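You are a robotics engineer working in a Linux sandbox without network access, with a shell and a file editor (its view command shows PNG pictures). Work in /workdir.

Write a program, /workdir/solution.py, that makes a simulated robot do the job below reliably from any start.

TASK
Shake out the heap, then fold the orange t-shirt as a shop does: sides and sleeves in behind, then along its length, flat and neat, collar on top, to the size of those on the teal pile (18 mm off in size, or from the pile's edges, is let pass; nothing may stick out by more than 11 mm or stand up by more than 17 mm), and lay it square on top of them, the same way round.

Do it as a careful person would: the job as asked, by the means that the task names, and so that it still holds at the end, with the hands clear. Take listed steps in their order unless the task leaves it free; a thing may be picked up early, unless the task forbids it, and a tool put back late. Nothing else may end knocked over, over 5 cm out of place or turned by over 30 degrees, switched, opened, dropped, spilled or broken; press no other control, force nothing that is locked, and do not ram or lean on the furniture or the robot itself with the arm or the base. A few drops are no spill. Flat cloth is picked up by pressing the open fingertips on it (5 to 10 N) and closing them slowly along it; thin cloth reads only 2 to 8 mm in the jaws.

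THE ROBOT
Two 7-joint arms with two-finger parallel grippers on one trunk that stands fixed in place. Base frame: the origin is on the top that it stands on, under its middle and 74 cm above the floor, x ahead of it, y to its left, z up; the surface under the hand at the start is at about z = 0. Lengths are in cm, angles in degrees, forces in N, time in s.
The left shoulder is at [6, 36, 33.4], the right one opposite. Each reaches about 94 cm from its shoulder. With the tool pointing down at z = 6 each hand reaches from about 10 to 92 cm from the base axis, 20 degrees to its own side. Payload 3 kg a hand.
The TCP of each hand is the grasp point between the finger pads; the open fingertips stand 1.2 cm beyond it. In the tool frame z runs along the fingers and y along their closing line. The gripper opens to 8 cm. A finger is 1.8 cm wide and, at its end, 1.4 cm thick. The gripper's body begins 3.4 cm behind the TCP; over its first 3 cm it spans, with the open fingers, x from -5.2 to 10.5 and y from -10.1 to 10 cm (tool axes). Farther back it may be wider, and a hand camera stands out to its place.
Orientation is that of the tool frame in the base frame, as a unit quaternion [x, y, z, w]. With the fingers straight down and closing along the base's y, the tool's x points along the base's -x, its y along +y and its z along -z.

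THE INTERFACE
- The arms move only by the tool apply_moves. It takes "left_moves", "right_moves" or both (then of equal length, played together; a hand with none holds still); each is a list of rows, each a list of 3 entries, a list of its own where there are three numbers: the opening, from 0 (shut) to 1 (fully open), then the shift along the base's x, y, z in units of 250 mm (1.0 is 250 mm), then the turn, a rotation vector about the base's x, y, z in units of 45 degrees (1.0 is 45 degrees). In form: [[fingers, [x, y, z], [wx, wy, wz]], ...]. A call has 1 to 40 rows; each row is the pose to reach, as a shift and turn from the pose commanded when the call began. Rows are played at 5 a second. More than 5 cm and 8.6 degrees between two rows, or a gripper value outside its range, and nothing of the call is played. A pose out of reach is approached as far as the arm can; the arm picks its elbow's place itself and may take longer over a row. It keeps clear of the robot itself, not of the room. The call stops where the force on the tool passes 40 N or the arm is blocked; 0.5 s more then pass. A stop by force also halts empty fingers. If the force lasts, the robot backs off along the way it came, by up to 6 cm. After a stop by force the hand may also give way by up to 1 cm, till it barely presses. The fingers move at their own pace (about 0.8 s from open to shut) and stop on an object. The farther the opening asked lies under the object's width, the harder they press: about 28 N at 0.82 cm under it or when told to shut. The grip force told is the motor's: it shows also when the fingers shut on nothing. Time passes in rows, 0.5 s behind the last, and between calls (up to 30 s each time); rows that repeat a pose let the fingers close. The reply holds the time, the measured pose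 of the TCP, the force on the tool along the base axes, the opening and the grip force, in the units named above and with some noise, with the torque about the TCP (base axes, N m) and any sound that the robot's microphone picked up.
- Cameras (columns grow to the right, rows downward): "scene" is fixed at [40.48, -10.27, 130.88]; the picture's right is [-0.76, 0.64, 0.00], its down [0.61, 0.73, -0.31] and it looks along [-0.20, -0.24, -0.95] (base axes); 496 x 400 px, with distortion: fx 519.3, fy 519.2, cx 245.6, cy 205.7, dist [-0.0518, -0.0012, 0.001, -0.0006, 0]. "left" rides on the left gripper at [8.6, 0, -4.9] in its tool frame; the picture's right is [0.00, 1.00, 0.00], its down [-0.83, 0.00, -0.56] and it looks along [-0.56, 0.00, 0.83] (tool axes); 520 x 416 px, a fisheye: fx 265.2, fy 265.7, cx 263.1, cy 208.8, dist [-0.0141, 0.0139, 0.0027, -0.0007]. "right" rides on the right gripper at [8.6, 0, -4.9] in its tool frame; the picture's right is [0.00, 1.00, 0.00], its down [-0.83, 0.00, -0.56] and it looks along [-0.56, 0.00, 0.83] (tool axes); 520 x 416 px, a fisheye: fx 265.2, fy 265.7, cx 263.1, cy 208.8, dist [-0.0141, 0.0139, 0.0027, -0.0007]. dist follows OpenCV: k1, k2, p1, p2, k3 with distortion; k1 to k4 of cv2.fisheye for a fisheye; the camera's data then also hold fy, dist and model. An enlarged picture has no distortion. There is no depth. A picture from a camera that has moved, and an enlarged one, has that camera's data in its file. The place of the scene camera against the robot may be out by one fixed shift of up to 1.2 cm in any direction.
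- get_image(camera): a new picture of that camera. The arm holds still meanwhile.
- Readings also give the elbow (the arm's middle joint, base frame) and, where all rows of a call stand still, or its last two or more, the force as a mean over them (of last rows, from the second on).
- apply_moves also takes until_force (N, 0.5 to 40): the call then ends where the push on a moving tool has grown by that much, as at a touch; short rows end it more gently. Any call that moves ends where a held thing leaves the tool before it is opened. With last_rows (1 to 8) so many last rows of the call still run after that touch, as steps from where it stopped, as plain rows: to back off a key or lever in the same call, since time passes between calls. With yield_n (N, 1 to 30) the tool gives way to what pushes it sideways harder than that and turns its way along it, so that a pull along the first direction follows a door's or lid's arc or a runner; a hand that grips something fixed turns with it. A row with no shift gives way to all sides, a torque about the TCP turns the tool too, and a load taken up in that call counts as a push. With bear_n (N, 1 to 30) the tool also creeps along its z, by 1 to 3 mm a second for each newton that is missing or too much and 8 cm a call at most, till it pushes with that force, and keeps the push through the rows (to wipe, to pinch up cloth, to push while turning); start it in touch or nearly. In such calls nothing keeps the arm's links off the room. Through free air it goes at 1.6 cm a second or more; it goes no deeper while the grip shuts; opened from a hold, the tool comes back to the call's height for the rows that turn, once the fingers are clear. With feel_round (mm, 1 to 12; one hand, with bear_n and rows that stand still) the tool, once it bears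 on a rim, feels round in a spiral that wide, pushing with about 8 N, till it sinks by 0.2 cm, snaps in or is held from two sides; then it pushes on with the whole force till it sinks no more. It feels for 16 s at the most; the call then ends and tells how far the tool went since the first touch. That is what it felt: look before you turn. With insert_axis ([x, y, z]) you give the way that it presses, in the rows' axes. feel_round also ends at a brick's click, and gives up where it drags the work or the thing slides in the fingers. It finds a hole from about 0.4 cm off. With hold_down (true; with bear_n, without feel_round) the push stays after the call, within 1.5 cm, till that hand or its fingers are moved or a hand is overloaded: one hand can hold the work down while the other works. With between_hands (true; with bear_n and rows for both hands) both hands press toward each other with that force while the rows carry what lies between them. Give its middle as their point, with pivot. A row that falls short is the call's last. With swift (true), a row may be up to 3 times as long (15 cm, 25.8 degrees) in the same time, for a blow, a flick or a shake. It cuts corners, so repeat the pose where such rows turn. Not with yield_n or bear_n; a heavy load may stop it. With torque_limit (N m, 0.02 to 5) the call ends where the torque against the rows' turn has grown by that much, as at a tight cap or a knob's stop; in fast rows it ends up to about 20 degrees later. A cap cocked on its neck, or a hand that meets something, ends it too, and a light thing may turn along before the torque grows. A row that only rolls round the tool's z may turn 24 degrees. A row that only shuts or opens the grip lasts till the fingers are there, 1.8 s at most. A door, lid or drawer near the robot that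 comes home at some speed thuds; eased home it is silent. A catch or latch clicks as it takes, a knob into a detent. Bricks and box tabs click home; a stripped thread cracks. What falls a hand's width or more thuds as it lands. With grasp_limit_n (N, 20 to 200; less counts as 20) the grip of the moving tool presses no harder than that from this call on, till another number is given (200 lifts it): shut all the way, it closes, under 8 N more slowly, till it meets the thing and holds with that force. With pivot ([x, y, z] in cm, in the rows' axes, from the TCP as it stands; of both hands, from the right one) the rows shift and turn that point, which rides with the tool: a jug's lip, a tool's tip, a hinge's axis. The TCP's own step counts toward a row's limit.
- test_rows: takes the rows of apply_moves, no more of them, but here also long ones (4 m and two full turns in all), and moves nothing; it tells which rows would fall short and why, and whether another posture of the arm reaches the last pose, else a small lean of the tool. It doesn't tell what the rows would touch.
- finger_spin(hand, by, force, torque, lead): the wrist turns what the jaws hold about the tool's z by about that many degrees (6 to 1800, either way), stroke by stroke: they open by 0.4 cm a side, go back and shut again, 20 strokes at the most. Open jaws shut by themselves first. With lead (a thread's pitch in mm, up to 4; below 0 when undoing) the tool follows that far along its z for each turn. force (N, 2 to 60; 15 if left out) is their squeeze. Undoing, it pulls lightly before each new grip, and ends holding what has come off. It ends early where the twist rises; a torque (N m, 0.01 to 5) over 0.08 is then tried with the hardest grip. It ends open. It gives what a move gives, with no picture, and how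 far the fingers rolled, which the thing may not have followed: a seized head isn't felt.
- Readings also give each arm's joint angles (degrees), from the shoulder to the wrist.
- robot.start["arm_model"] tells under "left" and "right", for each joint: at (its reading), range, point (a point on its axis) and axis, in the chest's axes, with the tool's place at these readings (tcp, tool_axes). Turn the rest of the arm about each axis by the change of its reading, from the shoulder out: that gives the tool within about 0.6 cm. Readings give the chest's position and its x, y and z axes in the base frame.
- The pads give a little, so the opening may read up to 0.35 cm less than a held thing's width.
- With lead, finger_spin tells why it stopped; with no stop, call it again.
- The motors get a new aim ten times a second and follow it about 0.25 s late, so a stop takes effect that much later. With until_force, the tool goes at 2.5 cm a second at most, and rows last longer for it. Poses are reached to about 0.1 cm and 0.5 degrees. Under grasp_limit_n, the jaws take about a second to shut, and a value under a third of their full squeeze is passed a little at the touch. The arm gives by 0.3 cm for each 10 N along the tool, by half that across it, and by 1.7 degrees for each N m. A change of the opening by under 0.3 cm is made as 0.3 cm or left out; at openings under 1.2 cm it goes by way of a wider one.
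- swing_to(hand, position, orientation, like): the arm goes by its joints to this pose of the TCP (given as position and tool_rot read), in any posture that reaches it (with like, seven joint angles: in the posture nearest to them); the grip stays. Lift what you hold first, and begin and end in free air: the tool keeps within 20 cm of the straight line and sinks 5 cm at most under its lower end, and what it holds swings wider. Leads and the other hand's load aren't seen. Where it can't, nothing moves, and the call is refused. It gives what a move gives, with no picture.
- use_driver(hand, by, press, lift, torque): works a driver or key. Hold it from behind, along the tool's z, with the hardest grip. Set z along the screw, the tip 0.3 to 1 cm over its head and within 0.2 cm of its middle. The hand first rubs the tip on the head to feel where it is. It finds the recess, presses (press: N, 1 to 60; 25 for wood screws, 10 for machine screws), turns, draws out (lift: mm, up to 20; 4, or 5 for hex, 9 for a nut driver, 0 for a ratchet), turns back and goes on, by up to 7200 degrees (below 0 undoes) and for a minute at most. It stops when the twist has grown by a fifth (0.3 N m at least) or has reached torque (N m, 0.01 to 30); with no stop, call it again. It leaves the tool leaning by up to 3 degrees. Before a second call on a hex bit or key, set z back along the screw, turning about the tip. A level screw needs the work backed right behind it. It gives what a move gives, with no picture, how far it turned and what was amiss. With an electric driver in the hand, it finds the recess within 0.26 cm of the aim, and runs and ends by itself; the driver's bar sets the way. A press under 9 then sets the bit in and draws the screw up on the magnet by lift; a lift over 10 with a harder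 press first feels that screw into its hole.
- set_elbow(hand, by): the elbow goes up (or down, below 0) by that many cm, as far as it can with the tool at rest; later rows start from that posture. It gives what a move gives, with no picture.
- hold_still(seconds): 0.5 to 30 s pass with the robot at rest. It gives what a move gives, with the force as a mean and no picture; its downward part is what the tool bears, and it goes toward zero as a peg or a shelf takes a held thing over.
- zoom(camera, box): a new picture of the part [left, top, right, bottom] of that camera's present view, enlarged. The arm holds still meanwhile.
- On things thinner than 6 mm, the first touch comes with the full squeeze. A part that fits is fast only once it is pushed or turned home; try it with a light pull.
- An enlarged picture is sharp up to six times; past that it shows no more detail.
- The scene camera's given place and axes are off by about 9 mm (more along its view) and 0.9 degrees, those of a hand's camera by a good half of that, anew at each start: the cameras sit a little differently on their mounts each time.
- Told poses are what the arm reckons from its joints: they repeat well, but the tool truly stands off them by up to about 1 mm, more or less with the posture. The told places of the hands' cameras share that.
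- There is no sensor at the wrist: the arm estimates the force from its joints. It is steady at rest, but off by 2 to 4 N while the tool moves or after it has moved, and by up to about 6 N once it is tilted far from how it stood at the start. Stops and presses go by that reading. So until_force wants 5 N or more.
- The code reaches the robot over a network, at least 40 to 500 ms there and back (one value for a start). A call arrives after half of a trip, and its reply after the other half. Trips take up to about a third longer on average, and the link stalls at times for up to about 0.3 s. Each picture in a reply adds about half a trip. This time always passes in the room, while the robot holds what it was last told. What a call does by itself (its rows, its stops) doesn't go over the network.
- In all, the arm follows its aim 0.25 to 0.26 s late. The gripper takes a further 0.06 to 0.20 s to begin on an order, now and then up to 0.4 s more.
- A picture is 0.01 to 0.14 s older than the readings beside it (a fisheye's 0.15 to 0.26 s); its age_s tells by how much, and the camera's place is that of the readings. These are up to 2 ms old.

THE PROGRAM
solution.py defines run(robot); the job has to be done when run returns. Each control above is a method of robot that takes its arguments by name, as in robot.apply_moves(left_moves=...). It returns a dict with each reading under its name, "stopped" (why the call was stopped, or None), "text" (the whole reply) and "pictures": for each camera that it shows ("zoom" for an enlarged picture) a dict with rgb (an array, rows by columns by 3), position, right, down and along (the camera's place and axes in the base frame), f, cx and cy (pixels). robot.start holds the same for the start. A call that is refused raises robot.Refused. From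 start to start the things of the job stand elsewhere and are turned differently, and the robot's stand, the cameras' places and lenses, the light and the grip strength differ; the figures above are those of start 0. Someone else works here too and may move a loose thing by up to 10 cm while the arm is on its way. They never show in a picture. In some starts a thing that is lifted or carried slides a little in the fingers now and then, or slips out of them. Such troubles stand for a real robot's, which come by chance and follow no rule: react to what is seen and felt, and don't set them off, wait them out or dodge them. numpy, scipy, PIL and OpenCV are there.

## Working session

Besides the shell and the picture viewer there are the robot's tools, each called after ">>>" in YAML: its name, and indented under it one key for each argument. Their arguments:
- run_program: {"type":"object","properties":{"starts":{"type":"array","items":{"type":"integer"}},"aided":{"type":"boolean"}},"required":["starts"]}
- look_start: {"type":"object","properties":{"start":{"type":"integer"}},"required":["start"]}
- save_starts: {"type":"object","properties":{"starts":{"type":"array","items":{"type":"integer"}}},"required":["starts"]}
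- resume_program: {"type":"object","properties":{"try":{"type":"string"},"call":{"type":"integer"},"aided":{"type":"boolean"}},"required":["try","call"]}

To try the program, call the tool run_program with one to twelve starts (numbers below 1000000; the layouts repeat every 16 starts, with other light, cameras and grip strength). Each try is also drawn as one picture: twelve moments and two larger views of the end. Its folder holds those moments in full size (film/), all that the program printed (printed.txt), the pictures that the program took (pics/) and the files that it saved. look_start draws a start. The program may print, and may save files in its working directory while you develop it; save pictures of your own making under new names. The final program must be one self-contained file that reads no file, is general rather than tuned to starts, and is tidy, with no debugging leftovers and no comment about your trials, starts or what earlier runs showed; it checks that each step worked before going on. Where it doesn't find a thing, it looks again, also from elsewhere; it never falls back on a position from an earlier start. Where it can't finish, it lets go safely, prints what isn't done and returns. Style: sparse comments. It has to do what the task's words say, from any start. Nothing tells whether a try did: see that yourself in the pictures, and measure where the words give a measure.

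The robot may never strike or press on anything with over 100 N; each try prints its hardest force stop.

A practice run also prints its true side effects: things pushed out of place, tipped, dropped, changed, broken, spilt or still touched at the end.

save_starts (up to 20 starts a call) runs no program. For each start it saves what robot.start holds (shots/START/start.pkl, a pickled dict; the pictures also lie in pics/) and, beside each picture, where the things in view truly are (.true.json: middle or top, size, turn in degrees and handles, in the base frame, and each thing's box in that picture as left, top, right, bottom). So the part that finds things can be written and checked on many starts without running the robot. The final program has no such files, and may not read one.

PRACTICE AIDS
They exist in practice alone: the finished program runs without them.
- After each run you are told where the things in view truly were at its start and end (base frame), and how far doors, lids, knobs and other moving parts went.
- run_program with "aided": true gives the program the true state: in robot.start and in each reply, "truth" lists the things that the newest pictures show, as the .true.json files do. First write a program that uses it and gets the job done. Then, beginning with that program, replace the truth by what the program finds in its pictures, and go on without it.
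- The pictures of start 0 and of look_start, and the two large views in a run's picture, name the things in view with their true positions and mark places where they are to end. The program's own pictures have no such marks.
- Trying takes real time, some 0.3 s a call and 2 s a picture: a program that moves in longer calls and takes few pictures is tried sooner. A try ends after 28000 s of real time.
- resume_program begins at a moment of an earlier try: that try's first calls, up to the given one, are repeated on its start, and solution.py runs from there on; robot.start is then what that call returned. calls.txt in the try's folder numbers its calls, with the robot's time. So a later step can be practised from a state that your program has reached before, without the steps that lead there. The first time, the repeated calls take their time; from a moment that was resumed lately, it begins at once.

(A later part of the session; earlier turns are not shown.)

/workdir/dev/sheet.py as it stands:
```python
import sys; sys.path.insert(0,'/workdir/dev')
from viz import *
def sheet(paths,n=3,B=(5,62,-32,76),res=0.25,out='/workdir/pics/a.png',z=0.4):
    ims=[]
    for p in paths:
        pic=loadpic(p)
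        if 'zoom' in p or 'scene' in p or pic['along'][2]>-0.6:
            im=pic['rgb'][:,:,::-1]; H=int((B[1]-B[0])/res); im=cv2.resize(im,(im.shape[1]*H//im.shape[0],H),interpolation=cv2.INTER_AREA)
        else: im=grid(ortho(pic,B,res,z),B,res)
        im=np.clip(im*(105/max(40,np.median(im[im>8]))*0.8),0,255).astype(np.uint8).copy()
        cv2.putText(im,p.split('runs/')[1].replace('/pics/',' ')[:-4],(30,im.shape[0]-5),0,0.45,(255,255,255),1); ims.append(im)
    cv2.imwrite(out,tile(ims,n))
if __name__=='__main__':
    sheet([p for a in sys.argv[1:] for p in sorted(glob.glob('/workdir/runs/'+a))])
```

View /workdir/pics/a.png

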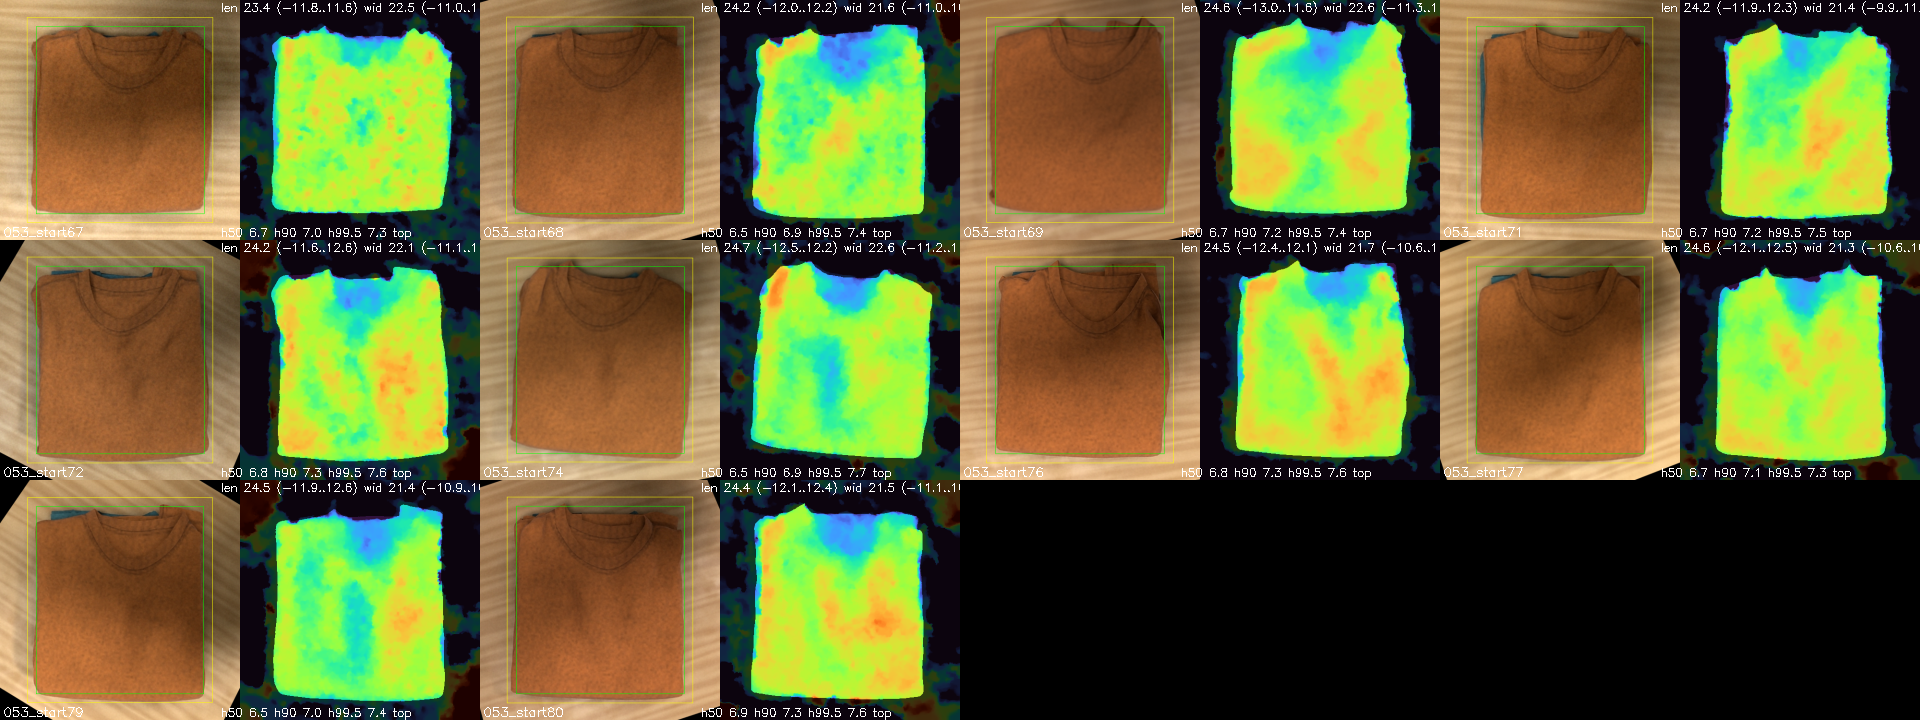

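```bash
cd /workdir; grep -n -B22 -A14 "SHORT real 1803" runs/053_start77/log.txt | cut -c1-230; echo; echo ======; grep -n -B26 -A16 "SHORT real 4304" runs/053_start70/log.txt | cut -c1-230
```

```text
41-shaken real 1246 sim 158.4 L [49.1, 60.0, 45.0] 0.46 [0.4, -2.9, 0.2] R [49.0, 17.1, 45.0] 0.32 [1.0, 1.2, 0.7] 
42-laid real 1328 sim 165.5 L [21.6, 59.8, 3.0] 0.44 [-0.4, -1.9, 0.7] R [16.6, 17.0, 3.0] 0.32 [2.2, -1.1, -2.2] 
43-    joints [-40.2, 10.7, -12.7, 166.8, 12.9, 13.9, -72.9] [49.0, 35.1, 26.4, 125.4, -34.8, 26.6, 19.7]
44-half folded [27.4, 36.0, 86.4, 1.0, -0.0, -4.3, -10.8] miss 14 fold at [10.8, 10.8] gaps [0.1, 0.1, 0.1]
45-sleeve [50.8, 20.3] [-24.2, 9.7] 35.38 hem [46.6, 57.4] [-17.2, 45.9] 28.32
46-down real 1375 sim 182.5 L [46.0, 57.5, 1.5] 3.2 [-1.3, -0.9, 0.5] R [50.9, 20.2, 12.0] 2.81 [1.4, -1.8, -1.3] 
47-edge real 1392 sim 184.6 L [45.1, 57.5, 1.5] 0.21 [-1.5, 0.3, 0.7] R [50.9, 20.2, 12.0] 2.81 [1.3, -1.8, -1.4] 
48-pinch 0.33 7 real 1476 sim 193.8 L [45.1, 57.5, 1.5] 0.21 [-1.5, 0.3, 0.6] R [50.4, 21.2, 1.4] 0.21 [-0.3, -1.3, 7.0] 
49-outer real 1520 sim 197.7 L [32.4, 58.5, 4.5] 0.21 [-0.9, -3.6, 0.8] R [24.0, 24.0, 7.1] 0.18 [2.6, -1.0, 0.9] 
50-posture left [-27.0, -19.2, 25.5, 112.5, 6.9, 106.9, -3.9]
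51-swing real 1554 sim 207.5 L [44.0, 33.0, 48.0] 8.0 [-1.8, -0.1, 0.6] R [38.0, -38.2, 37.6] 7.98 [2.1, -0.5, 0.6] 
52-    joints [3.6, -17.0, 0.1, 112.6, 1.5, 106.2, 3.6] [-31.9, -47.8, 22.8, 150.6, 17.2, 75.5, -65.5]
53-strip 20.8 19.46 length 49.31 heading 85.99 ends [25.3, 12.0] [28.7, 61.2] bulge 0.21
54-swing real 1565 sim 212.9 L [50.0, 33.0, 18.0] 8.0 [-1.2, -0.7, -0.3] R [38.0, -38.2, 37.6] 7.98 [2.0, -0.4, 0.6] 
55-    joints [-81.3, 21.2, 84.8, 138.3, -24.7, 54.9, -157.8] [-31.9, -47.8, 22.8, 150.6, 17.2, 75.5, -65.5]
56-swing real 1571 sim 217.2 L [50.0, 33.0, 18.0] 8.0 [-1.2, -0.5, -0.4] R [30.0, 8.0, 20.0] 7.98 [2.9, -0.2, 0.1] 
57-    joints [-81.3, 21.2, 84.8, 138.3, -24.7, 54.9, -157.7] [2.6, 4.2, 60.3, 138.9, -24.6, 36.1, 82.2]
58-down real 1587 sim 221.3 L [33.5, 13.9, 1.7] 3.68 [-0.4, 0.0, 5.3] R [17.4, 15.8, 1.6] 3.68 [1.8, 0.6, 2.1] 
59-edge real 1633 sim 223.5 L [33.5, 15.0, 1.7] 0.35 [-2.3, -2.3, 3.5] R [17.4, 16.9, 1.8] 0.55 [2.1, 0.0, 5.5] 
60-up real 1711 sim 225.1 L [33.5, 15.0, 4.1] 0.32 [-0.9, -0.8, -0.2] R [17.5, 16.9, 4.1] 0.48 [0.9, -1.7, -1.8] 
61-shoulders {'right': array([17.58308003, 14.21520889]), 'left': array([33.12337317, 12.36330478])} 7.82 7.82 []
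62-held {'left': array([-7.81588059,  3.86139669]), 'right': array([7.81588059, 4.62185854])}
63:SHORT real 1803 sim 227.6 L [42.5, 17.2, 18.5] 0.32 [0.4, -0.5, 0.9] R [26.4, 16.7, 17.9] 0.39 [1.5, -3.2, -1.3] stopped in row 9 (left hand): the force on the tool passed its limit a
64-    text stops so far: 1, the hardest at 40 N | stopped in row 9 (left hand): the force on the tool passed its limit at 40 N (the readings are from after the stop); the commanded pose is now the measured one
65-    joints [-79.0, 17.1, 102.9, 145.6, -13.6, 49.9, -139.3] [77.1, 13.6, -6.6, 127.2, -16.2, 35.4, 78.5]
66-put down real 1803 sim 227.6 L [42.5, 17.2, 18.5] 0.32 [0.4, -0.5, 0.9] R [26.4, 16.7, 17.9] 0.39 [1.5, -3.2, -1.3] stopped in row 9 (left hand): the force on the tool passed its limit a
67-    joints [-79.0, 17.1, 102.9, 145.6, -13.6, 49.9, -139.3] [77.1, 13.6, -6.6, 127.2, -16.2, 35.4, 78.5]
68-SHORT real 1885 sim 232.6 L [45.4, 46.3, 54.9] 0.25 [0.2, -5.7, -1.1] R [43.2, 20.9, 54.8] 0.21 [1.6, 4.2, -0.1] stopped in row 21 (right hand): the force on the tool passed its limit
69-    text stops so far: 2, the hardest at 40 N | stopped in row 21 (right hand): the force on the tool passed its limit at 40 N (the readings are from after the stop); the commanded pose is now the measured one
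70-    joints [-126.3, 41.6, 135.8, 109.7, -24.9, 101.3, -88.6] [61.5, 23.8, -7.9, 55.8, 5.1, 93.0, -26.2]
71-SHORT real 1955 sim 239.2 L [29.0, 50.0, 3.9] 2.76 [-0.5, -1.3, 1.7] R [28.9, 22.2, 5.0] 2.78 [2.2, -3.0, -1.3] 
72-    text right hand out of reach, approached as far as the arm can: row 1 (row 1: the arm can't take that pose from this posture; short by 0.0 cm and 4.0 degrees) | stops so far: 2, the hardest at 40 N
73-    joints [-121.8, 35.8, 68.1, 162.8, -65.6, 39.6, -79.7] [70.1, 36.9, -1.6, 111.9, 4.2, 27.9, -25.9]
74-SHORT real 1962 sim 240.1 L [29.0, 50.0, 3.9] 2.76 [-0.6, -1.3, 1.5] R [29.0, 19.8, 7.0] 2.78 [2.4, 0.0, -0.4] 
75-    text left hand out of reach, approached as far as the arm can: row 1 (row 1: the arm would meet the robot's body; short by 3.7 cm and 6.0 degrees) | stops so far: 2, the hardest at 40 N
76-    joints [-121.8, 35.9, 68.1, 162.8, -65.6, 39.6, -79.7] [70.8, 32.4, -3.1, 115.3, 2.9, 32.0, -24.0]
77-REDO ['stopped in row 9 (left hand): the force on the tool passed its limit at 40 N (the readings are from after the stop); the commanded pose is now the measured one']

======
135-shaken real 3790 sim 484.6 L [49.0, 61.1, 45.0] 0.38 [0.6, -2.6, -1.3] R [49.0, 17.1, 45.2] 0.38 [0.3, 1.9, 0.8] 
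136-laid real 3837 sim 490.4 L [21.5, 60.9, 3.0] 0.38 [1.2, -3.3, -1.6] R [16.5, 17.1, 3.1] 0.38 [0.7, 2.1, 1.6] 
137-    joints [-58.6, 11.0, 0.3, 167.3, -1.3, 9.8, -64.1] [63.4, 31.9, 13.4, 126.7, -18.1, 23.0, 8.3]
138-posture left [-43.9, -22.8, 38.8, 112.0, 10.4, 108.0, -8.8]
139-swing real 3863 sim 501.7 L [44.0, 33.0, 48.0] 7.97 [0.9, -1.3, 0.4] R [38.1, -38.0, 38.0] 8.0 [-0.4, 0.4, 1.0] 
140-    joints [3.9, -16.9, -0.3, 112.5, 1.5, 106.4, 3.8] [15.4, -45.4, -15.6, 150.2, -11.3, 74.3, -37.7]
141-half folded [25.1, 37.2, 85.1, 1.0, -0.0, -4.4, -10.0] miss 18 fold at [9.8, 10.3] gaps [0.1, 0.1, 0.1]
142-sleeve [49.3, 21.2] [-25.0, 10.1] 35.45 hem [44.2, 58.5] [-16.8, 46.1] 27.52
143-down real 3875 sim 508.1 L [43.6, 58.6, 1.5] 3.2 [1.1, -1.8, 1.6] R [49.4, 21.2, 12.0] 2.82 [-0.4, -0.8, 1.3] 
144-edge real 3889 sim 510.1 L [42.7, 58.7, 1.5] 0.32 [1.8, -1.3, 0.1] R [49.4, 21.2, 12.0] 2.82 [-0.5, -0.7, 1.3] 
145-pinch 0.33 7 real 3948 sim 519.0 L [42.7, 58.7, 1.5] 0.32 [1.7, -1.2, 0.0] R [49.0, 22.1, 1.5] 0.42 [0.0, -0.6, 7.0] 
146-outer real 3986 sim 522.9 L [31.7, 59.6, 4.0] 0.32 [1.4, -0.2, -1.8] R [23.3, 25.0, 7.2] 0.22 [2.0, 0.1, 1.3] 
147-strip 19.89 19.31 length 49.51 heading 85.81 ends [23.3, 13.0] [27.0, 62.4] bulge 0.21
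148-swing real 4012 sim 535.6 L [50.0, 33.1, 18.0] 7.94 [0.6, -0.7, -3.0] R [38.0, -38.0, 37.7] 8.0 [-0.1, 1.7, 1.3] 
149-    joints [-81.4, 21.4, 84.8, 138.3, -24.9, 54.9, -157.4] [-13.0, -44.3, 7.8, 151.0, 5.5, 72.9, -53.9]
150-swing real 4016 sim 539.5 L [50.0, 33.0, 18.0] 7.94 [0.8, -0.8, -3.1] R [30.0, 8.0, 20.0] 8.0 [1.5, -1.7, 0.1] 
151-    joints [-81.4, 21.3, 84.8, 138.3, -24.9, 54.9, -157.4] [5.1, 3.5, 57.8, 139.3, -23.7, 35.6, 81.6]
152-down real 4029 sim 543.7 L [31.1, 14.8, 1.7] 3.74 [-0.4, 0.2, 1.6] R [16.0, 16.2, 1.7] 3.71 [-0.4, -0.4, 2.9] 
153-edge real 4048 sim 546.3 L [31.2, 16.0, 1.7] 0.42 [0.3, -1.0, 2.7] R [16.0, 17.4, 1.8] 0.35 [0.2, -2.2, 3.5] 
154-up real 4056 sim 547.3 L [31.2, 16.0, 4.2] 0.38 [1.2, -0.8, -2.6] R [16.1, 17.3, 4.1] 0.32 [-0.5, -0.5, -1.0] 
155-shoulders {'right': array([16.08389988, 14.63784567]), 'left': array([30.73106893, 13.36105667])} 7.35 7.35 []
156-held {'left': array([-7.35066119,  3.83477853]), 'right': array([7.35066119, 4.03694645])}
157-hem [[45.5, 32.5], [26.1, 30.2]] [26.8, 27.1] [np.float64(97.7), np.float64(95.7)] 19.53
158-hem [[45.3, 32.3], [26.3, 30.2]] [26.9, 27.2] [np.float64(98.6), np.float64(94.3)] 19.16
159-folded real 4245 sim 559.8 L [43.4, 29.0, 3.5] 0.38 [0.9, -2.9, 1.3] R [28.8, 27.3, 3.4] 0.32 [1.5, -2.0, 2.3] 
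160-    joints [-44.1, 26.6, 45.1, 148.3, -35.9, 29.8, -139.9] [76.0, 45.0, -5.0, 100.0, -15.1, 31.4, 78.9]
161:SHORT real 4304 sim 567.3 L [42.7, 35.6, 6.7] 4.42 [2.1, -1.0, -3.1] R [28.1, 33.8, 6.3] 4.42 [-1.2, -0.2, -1.2] 
162-    text right hand out of reach, approached as far as the arm can: row 8 (row 8: the arm would meet the robot's body; short by 0.5 cm and 0.0 degrees)
163-    joints [-43.3, 13.0, 39.7, 153.1, -15.3, 30.1, -162.9] [76.7, 50.7, -3.3, 83.6, -13.1, 42.1, 77.9]
164-put down real 4304 sim 567.3 L [42.7, 35.6, 6.7] 4.42 [2.1, -1.0, -3.1] R [28.1, 33.8, 6.3] 4.42 [-1.2, -0.2, -1.2] 
165-    joints [-43.3, 13.0, 39.7, 153.1, -15.3, 30.1, -162.9] [76.7, 50.7, -3.3, 83.6, -13.1, 42.1, 77.9]
166-SHORT real 4306 sim 568.0 L [42.7, 35.6, 6.8] 4.42 [2.2, -1.8, -1.9] R [28.1, 33.8, 6.3] 4.42 [-0.9, 0.2, -0.6] stopped in row 1 (left hand): the arm was blocked (arm near the other 
167-    text stops so far: 1 | stopped in row 1 (left hand): the arm was blocked (arm near the other arm); the commanded pose is now the measured one
168-    joints [-43.2, 12.9, 39.7, 153.1, -15.3, 30.0, -163.0] [76.7, 50.7, -3.3, 83.6, -13.1, 42.0, 77.9]
169-SHORT real 4308 sim 571.1 L [42.7, 35.6, 10.6] 4.42 [0.3, -1.5, -2.9] R [28.1, 33.8, 8.3] 4.42 [-0.2, -1.1, -0.3] 
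170-    text right hand out of reach, approached as far as the arm can: row 1 (row 1: the arm would meet the other arm; short by 2.0 cm and 0.0 degrees) | stops so far: 1
171-    joints [4.3, 2.4, -4.0, 154.1, 2.7, 35.6, -175.7] [49.5, 54.8, 33.1, 81.7, -48.8, 53.6, 94.5]
172-REDO ['a place was out of reach']
173-MOVE spread 582.0
174-spread from right [46.5, 11.8] (np.float64(-42.01719863534424), np.float64(10.0)) 0.4
175-pinch 0.50 7 real 4365 sim 591.3 L [40.0, 64.0, 44.0] 8.0 [-0.1, -1.7, -1.3] R [46.5, 11.9, 2.0] 0.74 [-1.3, -0.4, 6.8] 
176-lifted real 4387 sim 592.5 L [40.0, 64.0, 44.0] 8.0 [-0.3, -1.6, -1.4] R [46.4, 11.8, 6.6] 0.7 [-0.8, 0.4, 0.8] 
177-length 35.2
```

```bash
cd /workdir; grep -h "half folded\|^strip\|^bundle\|^hem \|^held" runs/053_start*/log.txt /dev/null | head -0; for s in 67 68 69 70 71 72 74 76 77 79 80 89; do echo == $s; grep -h "half folded\|^strip\|^bundle" runs/053_start$s/log.txt | cut -c1-200; done; cat dev/lies.py; cat dev/looks.py
```

```text
== 67
half folded [24.9, 37.1, 88.0, 1.0, -0.0, -6.4, -9.4] miss 16 fold at [11.1, 7.6] gaps [0.2, 0.1, 0.2]
strip 20.93 19.9 length 49.3 heading 84.6 ends [23.8, 13.5] [28.5, 62.6] bulge 0.55
bundle 21.21 20.81 23.72 95.87 [39.7, 5.1] usual [0.3, 10.5, 22.5, 10.6] most [0.5, 10.6, 23.8, 10.8]
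== 68
half folded [25.7, 37.1, 86.3, 1.0, 0.0, -6.2, -9.9] miss 22 fold at [11.1, 8.6] gaps [0.3, 0.2, 0.2]
strip 20.74 19.79 length 49.34 heading 84.58 ends [23.9, 13.5] [28.5, 62.6] bulge 0.18
bundle 21.0 19.87 23.78 97.87 [39.4, 5.6] usual [0.3, 10.3, 23.2, 10.4] most [0.4, 10.5, 23.9, 10.6]
== 69
half folded [27.3, 36.2, 86.9, 1.0, -0.0, -6.5, -11.1] miss 18 fold at [12.1, 10.0] gaps [0.2, 0.1, 0.1]
strip 20.46 19.26 length 49.79 heading 84.32 ends [24.0, 12.5] [29.0, 62.0] bulge 0.47
bundle 21.57 21.81 23.6 97.04 [37.7, 6.3] usual [0.1, 10.9, 23.4, 10.9] most [0.2, 11.0, 23.7, 11.0]
== 70
half folded [27.6, 35.4, 79.1, 1.0, -0.0, -4.5, -12.0] miss 54 fold at [9.1, 15.1] gaps [0.1, 0.1, 2.6]
half folded [23.1, 37.0, 79.5, 1.0, -0.0, -6.2, -7.7] miss 62 fold at [5.3, 10.2] gaps [0.1, 0.0, 0.6]
half folded [25.1, 37.2, 85.1, 1.0, -0.0, -4.4, -10.0] miss 18 fold at [9.8, 10.3] gaps [0.1, 0.1, 0.1]
strip 19.89 19.31 length 49.51 heading 85.81 ends [23.3, 13.0] [27.0, 62.4] bulge 0.21
== 71
half folded [26.1, 36.1, 82.1, 1.0, -0.0, -5.7, -10.2] miss 17 fold at [9.1, 11.4] gaps [0.7, 0.1, 0.1]
half folded [26.3, 36.8, 85.8, 1.0, -0.0, -4.7, -10.3] miss 18 fold at [10.2, 10.5] gaps [0.2, 0.1, 0.1]
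strip 20.36 19.31 length 49.69 heading 85.86 ends [24.5, 12.6] [28.0, 62.2] bulge 0.29
bundle 21.11 19.91 23.88 94.37 [38.5, 5.4] usual [0.1, 10.3, 23.5, 10.4] most [0.2, 10.4, 24.0, 10.6]
== 72
half folded [26.3, 36.4, 85.5, 1.0, 0.0, -6.7, -10.2] miss 17 fold at [11.1, 9.2] gaps [0.2, 0.0, 0.1]
strip 20.46 20.04 length 49.37 heading 83.85 ends [24.0, 12.8] [29.2, 61.9] bulge 0.46
bundle 20.82 20.03 23.55 94.78 [38.7, 7.3] usual [0.3, 10.2, 23.1, 10.3] most [0.4, 10.8, 23.6, 10.9]
== 74
half folded [27.4, 36.5, 89.5, 1.0, -0.0, -5.5, -11.0] miss 19 fold at [12.7, 9.1] gaps [0.2, 0.1, 0.3]
half folded [25.6, 37.5, 84.5, 1.0, -0.0, -6.6, -9.2] miss 18 fold at [9.6, 8.9] gaps [0.2, 0.1, 0.3]
strip 20.43 19.91 length 49.05 heading 82.46 ends [23.6, 13.8] [30.0, 62.5] bulge 0.8
bundle 21.5 20.59 24.06 97.12 [39.0, 4.3] usual [0.2, 10.5, 23.4, 10.6] most [0.2, 10.7, 24.2, 10.9]
== 76
half folded [27.3, 36.3, 89.5, 1.0, -0.0, -5.2, -10.8] miss 15 fold at [12.5, 8.9] gaps [0.1, 0.1, 0.1]
half folded [26.7, 37.1, 87.4, 1.0, -0.0, -5.1, -10.5] miss 15 fold at [11.4, 9.4] gaps [0.1, 0.0, 0.0]
strip 19.52 19.78 length 49.63 heading 85.88 ends [25.5, 13.1] [29.0, 62.6] bulge 0.3
bundle 20.72 19.82 24.24 95.45 [37.4, 3.9] usual [0.2, 10.1, 23.7, 10.2] most [0.3, 10.5, 24.3, 10.5]
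== 77
half folded [27.4, 36.0, 86.4, 1.0, -0.0, -4.3, -10.8] miss 14 fold at [10.8, 10.8] gaps [0.1, 0.1, 0.1]
strip 20.8 19.46 length 49.31 heading 85.99 ends [25.3, 12.0] [28.7, 61.2] bulge 0.21
half folded [27.5, 37.4, 85.8, 1.0, -0.0, -4.3, -10.8] miss 12 fold at [10.8, 10.8] gaps [0.1, 0.0, 0.2]
strip 20.4 19.58 length 49.34 heading 85.64 ends [25.1, 13.5] [28.8, 62.7] bulge 0.14
bundle 20.99 19.93 24.34 92.03 [37.4, 4.5] usual [0.2, 10.3, 23.4, 10.4] most [0.3, 10.4, 24.4, 10.7]
== 79
half folded [27.1, 36.8, 89.8, 1.0, -0.0, -4.3, -10.6] miss 14 fold at [11.9, 9.3] gaps [0.1, 0.0, 0.2]
strip 20.27 19.37 length 50.34 heading 86.4 ends [25.1, 12.7] [28.3, 63.0] bulge 0.21
bundle 21.26 19.85 23.9 95.68 [38.5, 4.9] usual [0.2, 10.3, 23.1, 10.3] most [0.2, 10.7, 24.0, 10.7]
== 80
half folded [26.1, 37.3, 90.0, 1.0, -0.0, -2.2, -9.8] miss 23 fold at [10.4, 9.2] gaps [0.0, 0.1, 0.7]
strip 20.51 20.45 length 48.58 heading 87.42 ends [25.7, 13.6] [27.9, 62.1] bulge 0.13
bundle 21.12 19.94 23.22 97.03 [38.5, 4.6] usual [0.2, 10.3, 22.7, 10.3] most [0.2, 10.6, 23.3, 10.7]
== 89
half folded [26.1, 36.8, 86.0, 1.0, -0.0, -5.3, -10.1] miss 14 fold at [10.5, 9.5] gaps [0.1, 0.1, 0.0]
strip 20.38 20.05 length 49.49 heading 84.64 ends [24.2, 12.7] [28.8, 62.0] bulge 0.14
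bundle 21.76 20.22 23.6 90.87 [37.1, 7.1] usual [0.2, 10.6, 23.5, 10.6] most [0.3, 10.8, 23.7, 11.0]
import sys,os,glob,json; sys.path.insert(0,'/workdir/dev'); os.makedirs('/tmp/w',exist_ok=True); os.chdir('/tmp/w')
import numpy as np, cv2
from sheet import *
ns={}; exec(open('/workdir/solution.py').read(),ns)
Lie,CUT=ns['Lie'],ns['CUT']
B=(6,60,0,72); res=0.17; ims=[]; items=[]
for run in sys.argv[2:]:
    d='/workdir/runs/'+run
    calls={int(l.split()[0]):(float(l.split()[1]),l.split()[3]) for l in open(d+'/calls.txt') if l[0].isdigit()}
    L=open(d+'/log.txt').read().split('\n')
    for i,l in enumerate(L):
        if l.startswith('lie '):
            q=eval(l[4:l.index(']')+1]); mv=[m for m in L[i:] if m.startswith('MOVE')]
            if not mv: continue
            t=float(mv[0].split()[2])
            if 120<q[2]<140 and q[0]>21.6 and t<100: continue
            if items and items[-1][0]==run and abs(items[-1][1][0]-q[0])<1.5 and run.endswith(('55','43')): continue
            shots=[tt for tt,n in calls.values() if n in('get_image','zoom')]; files=sorted(f for f in glob.glob(d+'/pics/*.png') if not os.path.basename(f).startswith('000'))
            pos=lambda f: json.load(open(f[:-4]+'.json'))['position']
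            k=max(int(os.path.basename(f)[:3]) for tt,f in zip(shots,files) if tt<=t+12 and f.endswith('left.png') and abs(pos(f)[1]-33)<3 and pos(f)[2]>45)
            items.append((run,q,k))
            pic=loadpic(d+'/pics/%03d_left.png'%k)
            im=ortho(pic,B,res,0.5); im=np.clip(im*(105/max(40,np.median(im[im>8]))*0.9),0,255).astype(np.uint8).copy()
            lie=Lie(q); pts=np.vstack([np.linspace(a,b,30) for a,b in zip(CUT,np.roll(CUT,-1,0))])
            for p,dd in zip(lie.place(pts),lie.depth(lie.unfolded(pts))):
                cv2.circle(im,(int((p[1]-B[2])/res),int((p[0]-B[0])/res)),1,(0,255,0) if dd>0 else (0,255,255),-1)
            im=np.ascontiguousarray(im[::-1,::-1,::-1])
            cv2.putText(im,'%s:%d %s m%s'%(run[-2:],k,mv[0].split()[1],l.split()[-1]),(5,15),0,0.5,(255,255,255),1); ims.append(im)
import pickle; pickle.dump(items,open('/tmp/w/items.pkl','wb'))
n=int(sys.argv[1]); ims+=[np.zeros_like(ims[0])]*(-len(ims)%n)
cv2.imwrite('/workdir/pics/a.png',np.vstack([np.hstack(ims[i:i+n]) for i in range(0,len(ims),n)]))
import sys; sys.path.insert(0,'/workdir/dev')
from sheet import *
run=sys.argv[1]; starts=sys.argv[2].split(','); n=int(sys.argv[3]) if len(sys.argv)>3 else 6; last=len(sys.argv)>4
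ims=[]; B=(10,60,0,68); res=0.27 if n>4 else 0.2
for s in starts:
    row=[]
    for p in sorted(glob.glob(f'/workdir/runs/{run}_start{s}/pics/*_left.png'))[1:]:
        pic=loadpic(p)
        if pic['position'][2]>45 and abs(pic['position'][1]-33)<3 and int(os.path.basename(p)[:3])>4:
            im=grid(ortho(pic,B,res,0.5),B,res)
            im=np.clip(im*(105/max(40,np.median(im[im>8]))*0.9),0,255).astype(np.uint8).copy()
            cv2.putText(im,s+':'+os.path.basename(p)[:3],(30,im.shape[0]-5),0,0.45,(255,255,255),1); row.append(im)
    row=row[-n:] if last else row[:n]
    ims+=row+[np.zeros((10,10,3),np.uint8)]*(n-len(row))
cv2.imwrite('/workdir/pics/a.png',tile(ims,n))
```

```bash
cd /workdir; ls runs/053_start77/film; sed -n 88,112p runs/053_start77/calls.txt | cut -c1-200; grep -h -A3 "^held" runs/053_start*/log.txt | grep -v "^--" | cut -c1-150 | head -5; grep -h -A1 "^folded" runs/053_start*/log.txt | grep -v "^--" | cut -c1-170; cat dev/kin.py
```

```text
00_0s.png
01_34s.png
02_62s.png
03_98s.png
04_124s.png
05_158s.png
06_206s.png
07_261s.png
08_335s.png
09_440s.png
10_548s.png
11_660s.png
88 221.3 s apply_moves
89 223.5 s apply_moves
90 225.1 s apply_moves
91 227.6 s apply_moves
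92 232.6 s apply_moves
93 236.1 s apply_moves
94 239.2 s apply_moves
95 240.1 s apply_moves
96 243.0 s apply_moves
97 247.5 s apply_moves
98 253.0 s swing_to
99 254.8 s swing_to
100 255.0 s get_image
101 261.4 s apply_moves
102 266.1 s apply_moves
103 269.2 s apply_moves
104 270.6 s apply_moves
105 274.2 s apply_moves
106 277.0 s apply_moves
107 279.4 s apply_moves
108 280.9 s hold_still
109 281.1 s get_image
110 285.2 s apply_moves
111 287.8 s apply_moves
112 288.0 s get_image
held {'left': array([-7.87916486,  4.5021542 ]), 'right': array([7.87916486, 4.08490326])}
hem [[48.0, 29.1], [27.4, 26.3]] [23.5, 21.3] [np.float64(97.1), np.float64(98.4)] 20.79
hem [[48.0, 28.8], [27.5, 25.8]] [22.5, 20.5] [np.float64(98.7), np.float64(96.0)] 20.72
folded real 1894 sim 237.9 L [46.0, 24.7, 3.4] 0.34 [0.6, -1.6, 2.1] R [30.3, 23.0, 3.4] 0.27 [-0.1, -3.4, 1.2] 
held {'left': array([-7.78273269,  4.03177694]), 'right': array([7.78273269, 4.24650531])}
folded real 1894 sim 237.9 L [46.0, 24.7, 3.4] 0.34 [0.6, -1.6, 2.1] R [30.3, 23.0, 3.4] 0.27 [-0.1, -3.4, 1.2] 
    joints [-37.0, 30.5, 44.4, 142.4, -35.8, 32.2, -133.9] [76.3, 40.6, -8.0, 109.5, -13.2, 25.2, 74.8]
folded real 1921 sim 223.9 L [44.9, 24.6, 3.4] 0.42 [-0.8, -3.9, 4.3] R [29.4, 22.7, 3.4] 0.34 [2.2, -0.5, 0.1] 
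    joints [-37.9, 29.9, 45.2, 144.0, -36.2, 31.8, -134.2] [74.2, 39.8, -5.3, 110.3, -16.7, 25.9, 78.4]
folded real 4073 sim 515.6 L [43.8, 27.4, 3.5] 0.34 [-1.1, -2.7, 2.1] R [28.6, 24.9, 3.4] 0.28 [1.5, 0.6, 1.2] 
    joints [-41.5, 27.6, 45.3, 146.8, -36.7, 31.1, -139.2] [76.7, 42.0, -6.3, 106.0, -14.4, 28.3, 81.2]
folded real 4245 sim 559.8 L [43.4, 29.0, 3.5] 0.38 [0.9, -2.9, 1.3] R [28.8, 27.3, 3.4] 0.32 [1.5, -2.0, 2.3] 
    joints [-44.1, 26.6, 45.1, 148.3, -35.9, 29.8, -139.9] [76.0, 45.0, -5.0, 100.0, -15.1, 31.4, 78.9]
folded real 2952 sim 346.7 L [44.0, 25.0, 3.4] 0.33 [-1.3, -0.7, 3.5] R [29.0, 23.0, 3.4] 0.44 [-0.4, -2.4, 0.0] 
    joints [-38.2, 28.6, 45.0, 145.8, -36.0, 30.7, -134.4] [74.0, 39.9, -4.6, 110.2, -17.9, 25.6, 80.2]
folded real 2110 sim 242.2 L [45.0, 26.8, 3.4] 0.35 [-1.8, 0.3, 0.5] R [29.8, 25.0, 3.4] 0.32 [-0.5, 1.1, -0.7] 
    joints [-40.0, 28.8, 44.6, 144.8, -36.3, 31.5, -138.5] [75.8, 42.7, -6.4, 104.7, -13.8, 28.6, 79.4]
folded real 2579 sim 311.7 L [44.2, 24.0, 3.4] 0.32 [0.0, -1.8, 0.5] R [29.1, 22.9, 3.4] 0.38 [-0.1, -0.2, 0.8] 
    joints [-36.5, 28.9, 44.6, 145.2, -35.3, 30.4, -133.7] [77.8, 40.0, -8.5, 110.7, -12.9, 24.9, 76.2]
folded real 3108 sim 366.8 L [43.0, 25.5, 3.4] 0.24 [0.6, 0.5, 0.8] R [28.9, 22.7, 3.4] 0.32 [-1.1, 1.4, -0.4] 
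    joints [-40.8, 28.4, 46.6, 147.4, -37.9, 30.5, -133.6] [71.5, 39.5, -2.2, 110.5, -21.6, 26.3, 82.6]
folded real 3994 sim 554.1 L [44.1, 24.2, 3.4] 0.37 [-0.7, -0.5, 2.4] R [29.0, 22.6, 3.4] 0.41 [0.5, -1.1, 2.2] 
    joints [-37.2, 29.0, 45.3, 145.2, -36.5, 31.1, -135.4] [71.4, 39.5, -2.2, 110.4, -21.4, 26.8, 85.0]
folded real 1878 sim 224.5 L [44.4, 25.0, 3.4] 0.27 [-0.7, -1.1, 1.2] R [29.4, 23.4, 3.4] 0.31 [0.0, -0.8, 0.8] 
    joints [-38.1, 29.0, 45.0, 145.0, -36.1, 31.4, -137.1] [72.1, 40.6, -2.9, 108.3, -19.9, 27.9, 83.2]
folded real 2004 sim 235.7 L [44.2, 24.1, 3.4] 0.32 [-1.1, 1.5, 1.7] R [28.9, 22.6, 3.4] 0.32 [1.9, -1.8, 2.0] 
    joints [-36.8, 29.0, 44.8, 145.1, -35.6, 30.9, -133.7] [70.0, 39.4, -0.8, 110.5, -23.5, 26.6, 83.6]
folded real 5170 sim 670.5 L [44.1, 27.4, 3.4] 0.18 [0.2, -2.7, 0.8] R [29.0, 26.0, 3.4] 0.22 [-0.7, -2.3, 1.7] 
    joints [-41.5, 28.1, 45.1, 146.2, -36.8, 31.3, -139.5] [76.1, 43.5, -5.6, 102.9, -14.8, 29.9, 80.7]
import sys; sys.path.insert(0,'/workdir/dev')
import numpy as np, pickle
from base import *
S0=pickle.load(open('/workdir/shots/0/start.pkl','rb')); M=S0['arm_model']; CH=np.array([0,0,33.4])
def fk(h,q):
    m=M[h]; R=Rot.identity(); t=np.zeros(3); pts=[]; ax=[]
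    for i in range(7):
        p=R.apply(m['point'][i])+t; a=R.apply(m['axis'][i]); pts.append(p+CH); ax.append(a)
        d=Rot.from_rotvec(unit(a)*(q[i]-m['at'][i]),degrees=True)
        R=d*R; t=d.apply(t-p)+p
    return R.apply(m['tcp'])+t+CH, R*Rot.from_matrix(np.array(m['tool_axes']).T), np.array(pts), np.array(ax)
def swivel(h,q):
    _,_,P,_=fk(h,q); s,e,w=P[0],P[3],P[4]; d=unit(w-s); up=unit(np.array([0,0,1.])-d*d[2]); lf=np.cross(up,d)
    return np.degrees(np.arctan2((e-s)@lf,(e-s)@up))*SIDE[h]
def ik(h,pos,rot,sw,q0=None):
    lo,hi=np.array(M[h]['range']).T; best=None
    az=heading(np.array(pos[:2])-SHOULDER[h][:2])
    for q in ([q0] if q0 is not None else [[az*-SIDE[h]*0+a,b,c,120,0,60,-40] for a,b,c in((0,30,0),(60,30,-40),(-60,30,40),(40,-30,0),(-40,-30,0))]):
        def f(q):
            p,r,_,_=fk(h,q); return np.r_[p-pos,(r*rot.inv()).as_rotvec(degrees=True)*.5,(swivel(h,q)-sw)*.1]
        r=optimize.least_squares(f,np.clip(q,lo+1,hi-1),bounds=(lo,hi))
        c=r.cost+1e-7*np.sum(r.x[[0,2,4]]**2)
        if best is None or c<best[0]: best=(c,r.x)
    return best[1],best[0]
def caps(h,q):
    p,r,P,A=fk(h,q); x,y,z=r.as_matrix().T; f=unit(P[4]-P[3]); k=PLATE[h]
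    e5=P[4]-A[4]*np.sign(A[4]@f)*26; a5=A[4]*np.sign(A[4]@f)
    return {'col':(P[0]-[0,0,33],P[0],6.5),'sh':(P[0]-A[1]*6,P[0]+A[1]*6,6.5),'upper':(P[0],P[2],6),'elbow':(P[3]-A[3]*6,P[3]+A[3]*6,6),
            'fore':(P[3],e5+a5*5,6),'plate':(e5+a5*8+A[5]*k*5,P[4]+A[5]*k*9,4),'j6':(P[4]+A[5]*k*8,P[4]-A[5]*k*1,5),'w6':(P[4],P[6],5),'w7':(P[6]-z*4,p-z*10,4.6),
            'hand':(p-z*6.5-y*7.5,p-z*6.5+y*7.5,3.2),'cam':(p-z*6+x*8-y*2,p-z*6+x*8+y*2,2.8),'back':(p-z*6-x*2.5,p-z*10-x*2.5,2.7)}
PLATE={'left':-1,'right':1}
def segd(a,b):
    t=np.linspace(0,1,25)[:,None]; A=a[0]+(a[1]-a[0])*t; B=b[0]+(b[1]-b[0])*t
    return np.linalg.norm(A[:,None]-B[None],axis=2).min()-a[2]-b[2]
def clear(ql,qr,n=3):
    L,R=caps('left',ql),caps('right',qr)
    return sorted((round(float(segd(a,b)),1),i,j) for i,a in L.items() for j,b in R.items())[:n]
if __name__=='__main__':
    print(M['left']['range'],M['left']['axis'][0],M['right']['axis'][0])
    for tag,l,r in [('fail',[81.0,-48.4,-73.2,142.8,-51.5,66.5,-138.1],[70.6,28.4,1.4,89.7,-0.5,62.0,70.4]),
      ('fail',[51.7,13.9,2.3,139.1,-0.9,27.1,-4.2],[128.2,-39.6,-110.3,143.6,-64.8,41.5,-50.5]),
      ('fail',[68.0,-23.9,-62.9,142.0,-24.5,57.0,-156.9],[38.6,34.0,42.5,91.5,-30.0,63.8,88.0]),
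      ('fail',[81.2,-33.3,-78.8,146.2,-40.6,54.7,-145.6],[42.8,42.3,38.4,87.8,-34.6,60.2,90.5]),
      ('fail',[80.5,17.8,-30.3,144.1,37.0,19.8,-68.6],[-56.9,62.1,75.3,146.0,-83.5,54.8,-11.8]),
      ('ok',[55.1,24.6,-7.0,129.1,6.6,26.4,-58.9],[48.7,7.5,-19.6,160.8,11.2,12.5,-59.7]),
      ('ok',[56.8,-10.1,3.8,128.9,0.8,61.1,1.5],[58.9,-40.3,-30.2,149.9,-20.5,67.5,-78.3]),
      ('ok',[104.0,-21.4,-46.5,132.9,-17.4,63.0,-34.4],[52.2,-47.9,-13.0,158.0,-11.0,69.4,-30.6]),
      ('ok',[77.6,38.3,-29.6,111.4,37.8,37.5,-86.9],[-79.2,47.6,74.3,155.9,-82.0,40.6,-2.6]),
      ('ok',[75.9,14.2,-23.9,152.0,34.6,12.2,-49.7],[-50.2,64.2,74.7,141.6,-82.0,55.9,-25.3]),
      ('side',[123.6,-46.6,-137.3,116.5,-52.4,38.5,-68.5],[52.8,51.8,-13.4,87.6,15.9,42.5,-57.3]),
      ('hold',[32.9,-31.5,-12.5,98.4,-7.0,112.5,-70.6],[63.9,-47.6,-36.9,149.6,6.8,50.0,-61.5])]:
        for k1,k2 in((1,1),(1,-1),(-1,1),(-1,-1)):
          PLATE.update(left=k1,right=k2); print(k1,k2,tag,fk('left',l)[0].round(1),fk('right',r)[0].round(1),'sw',round(swivel('left',l)),round(swivel('right',r)),clear(l,r))
```

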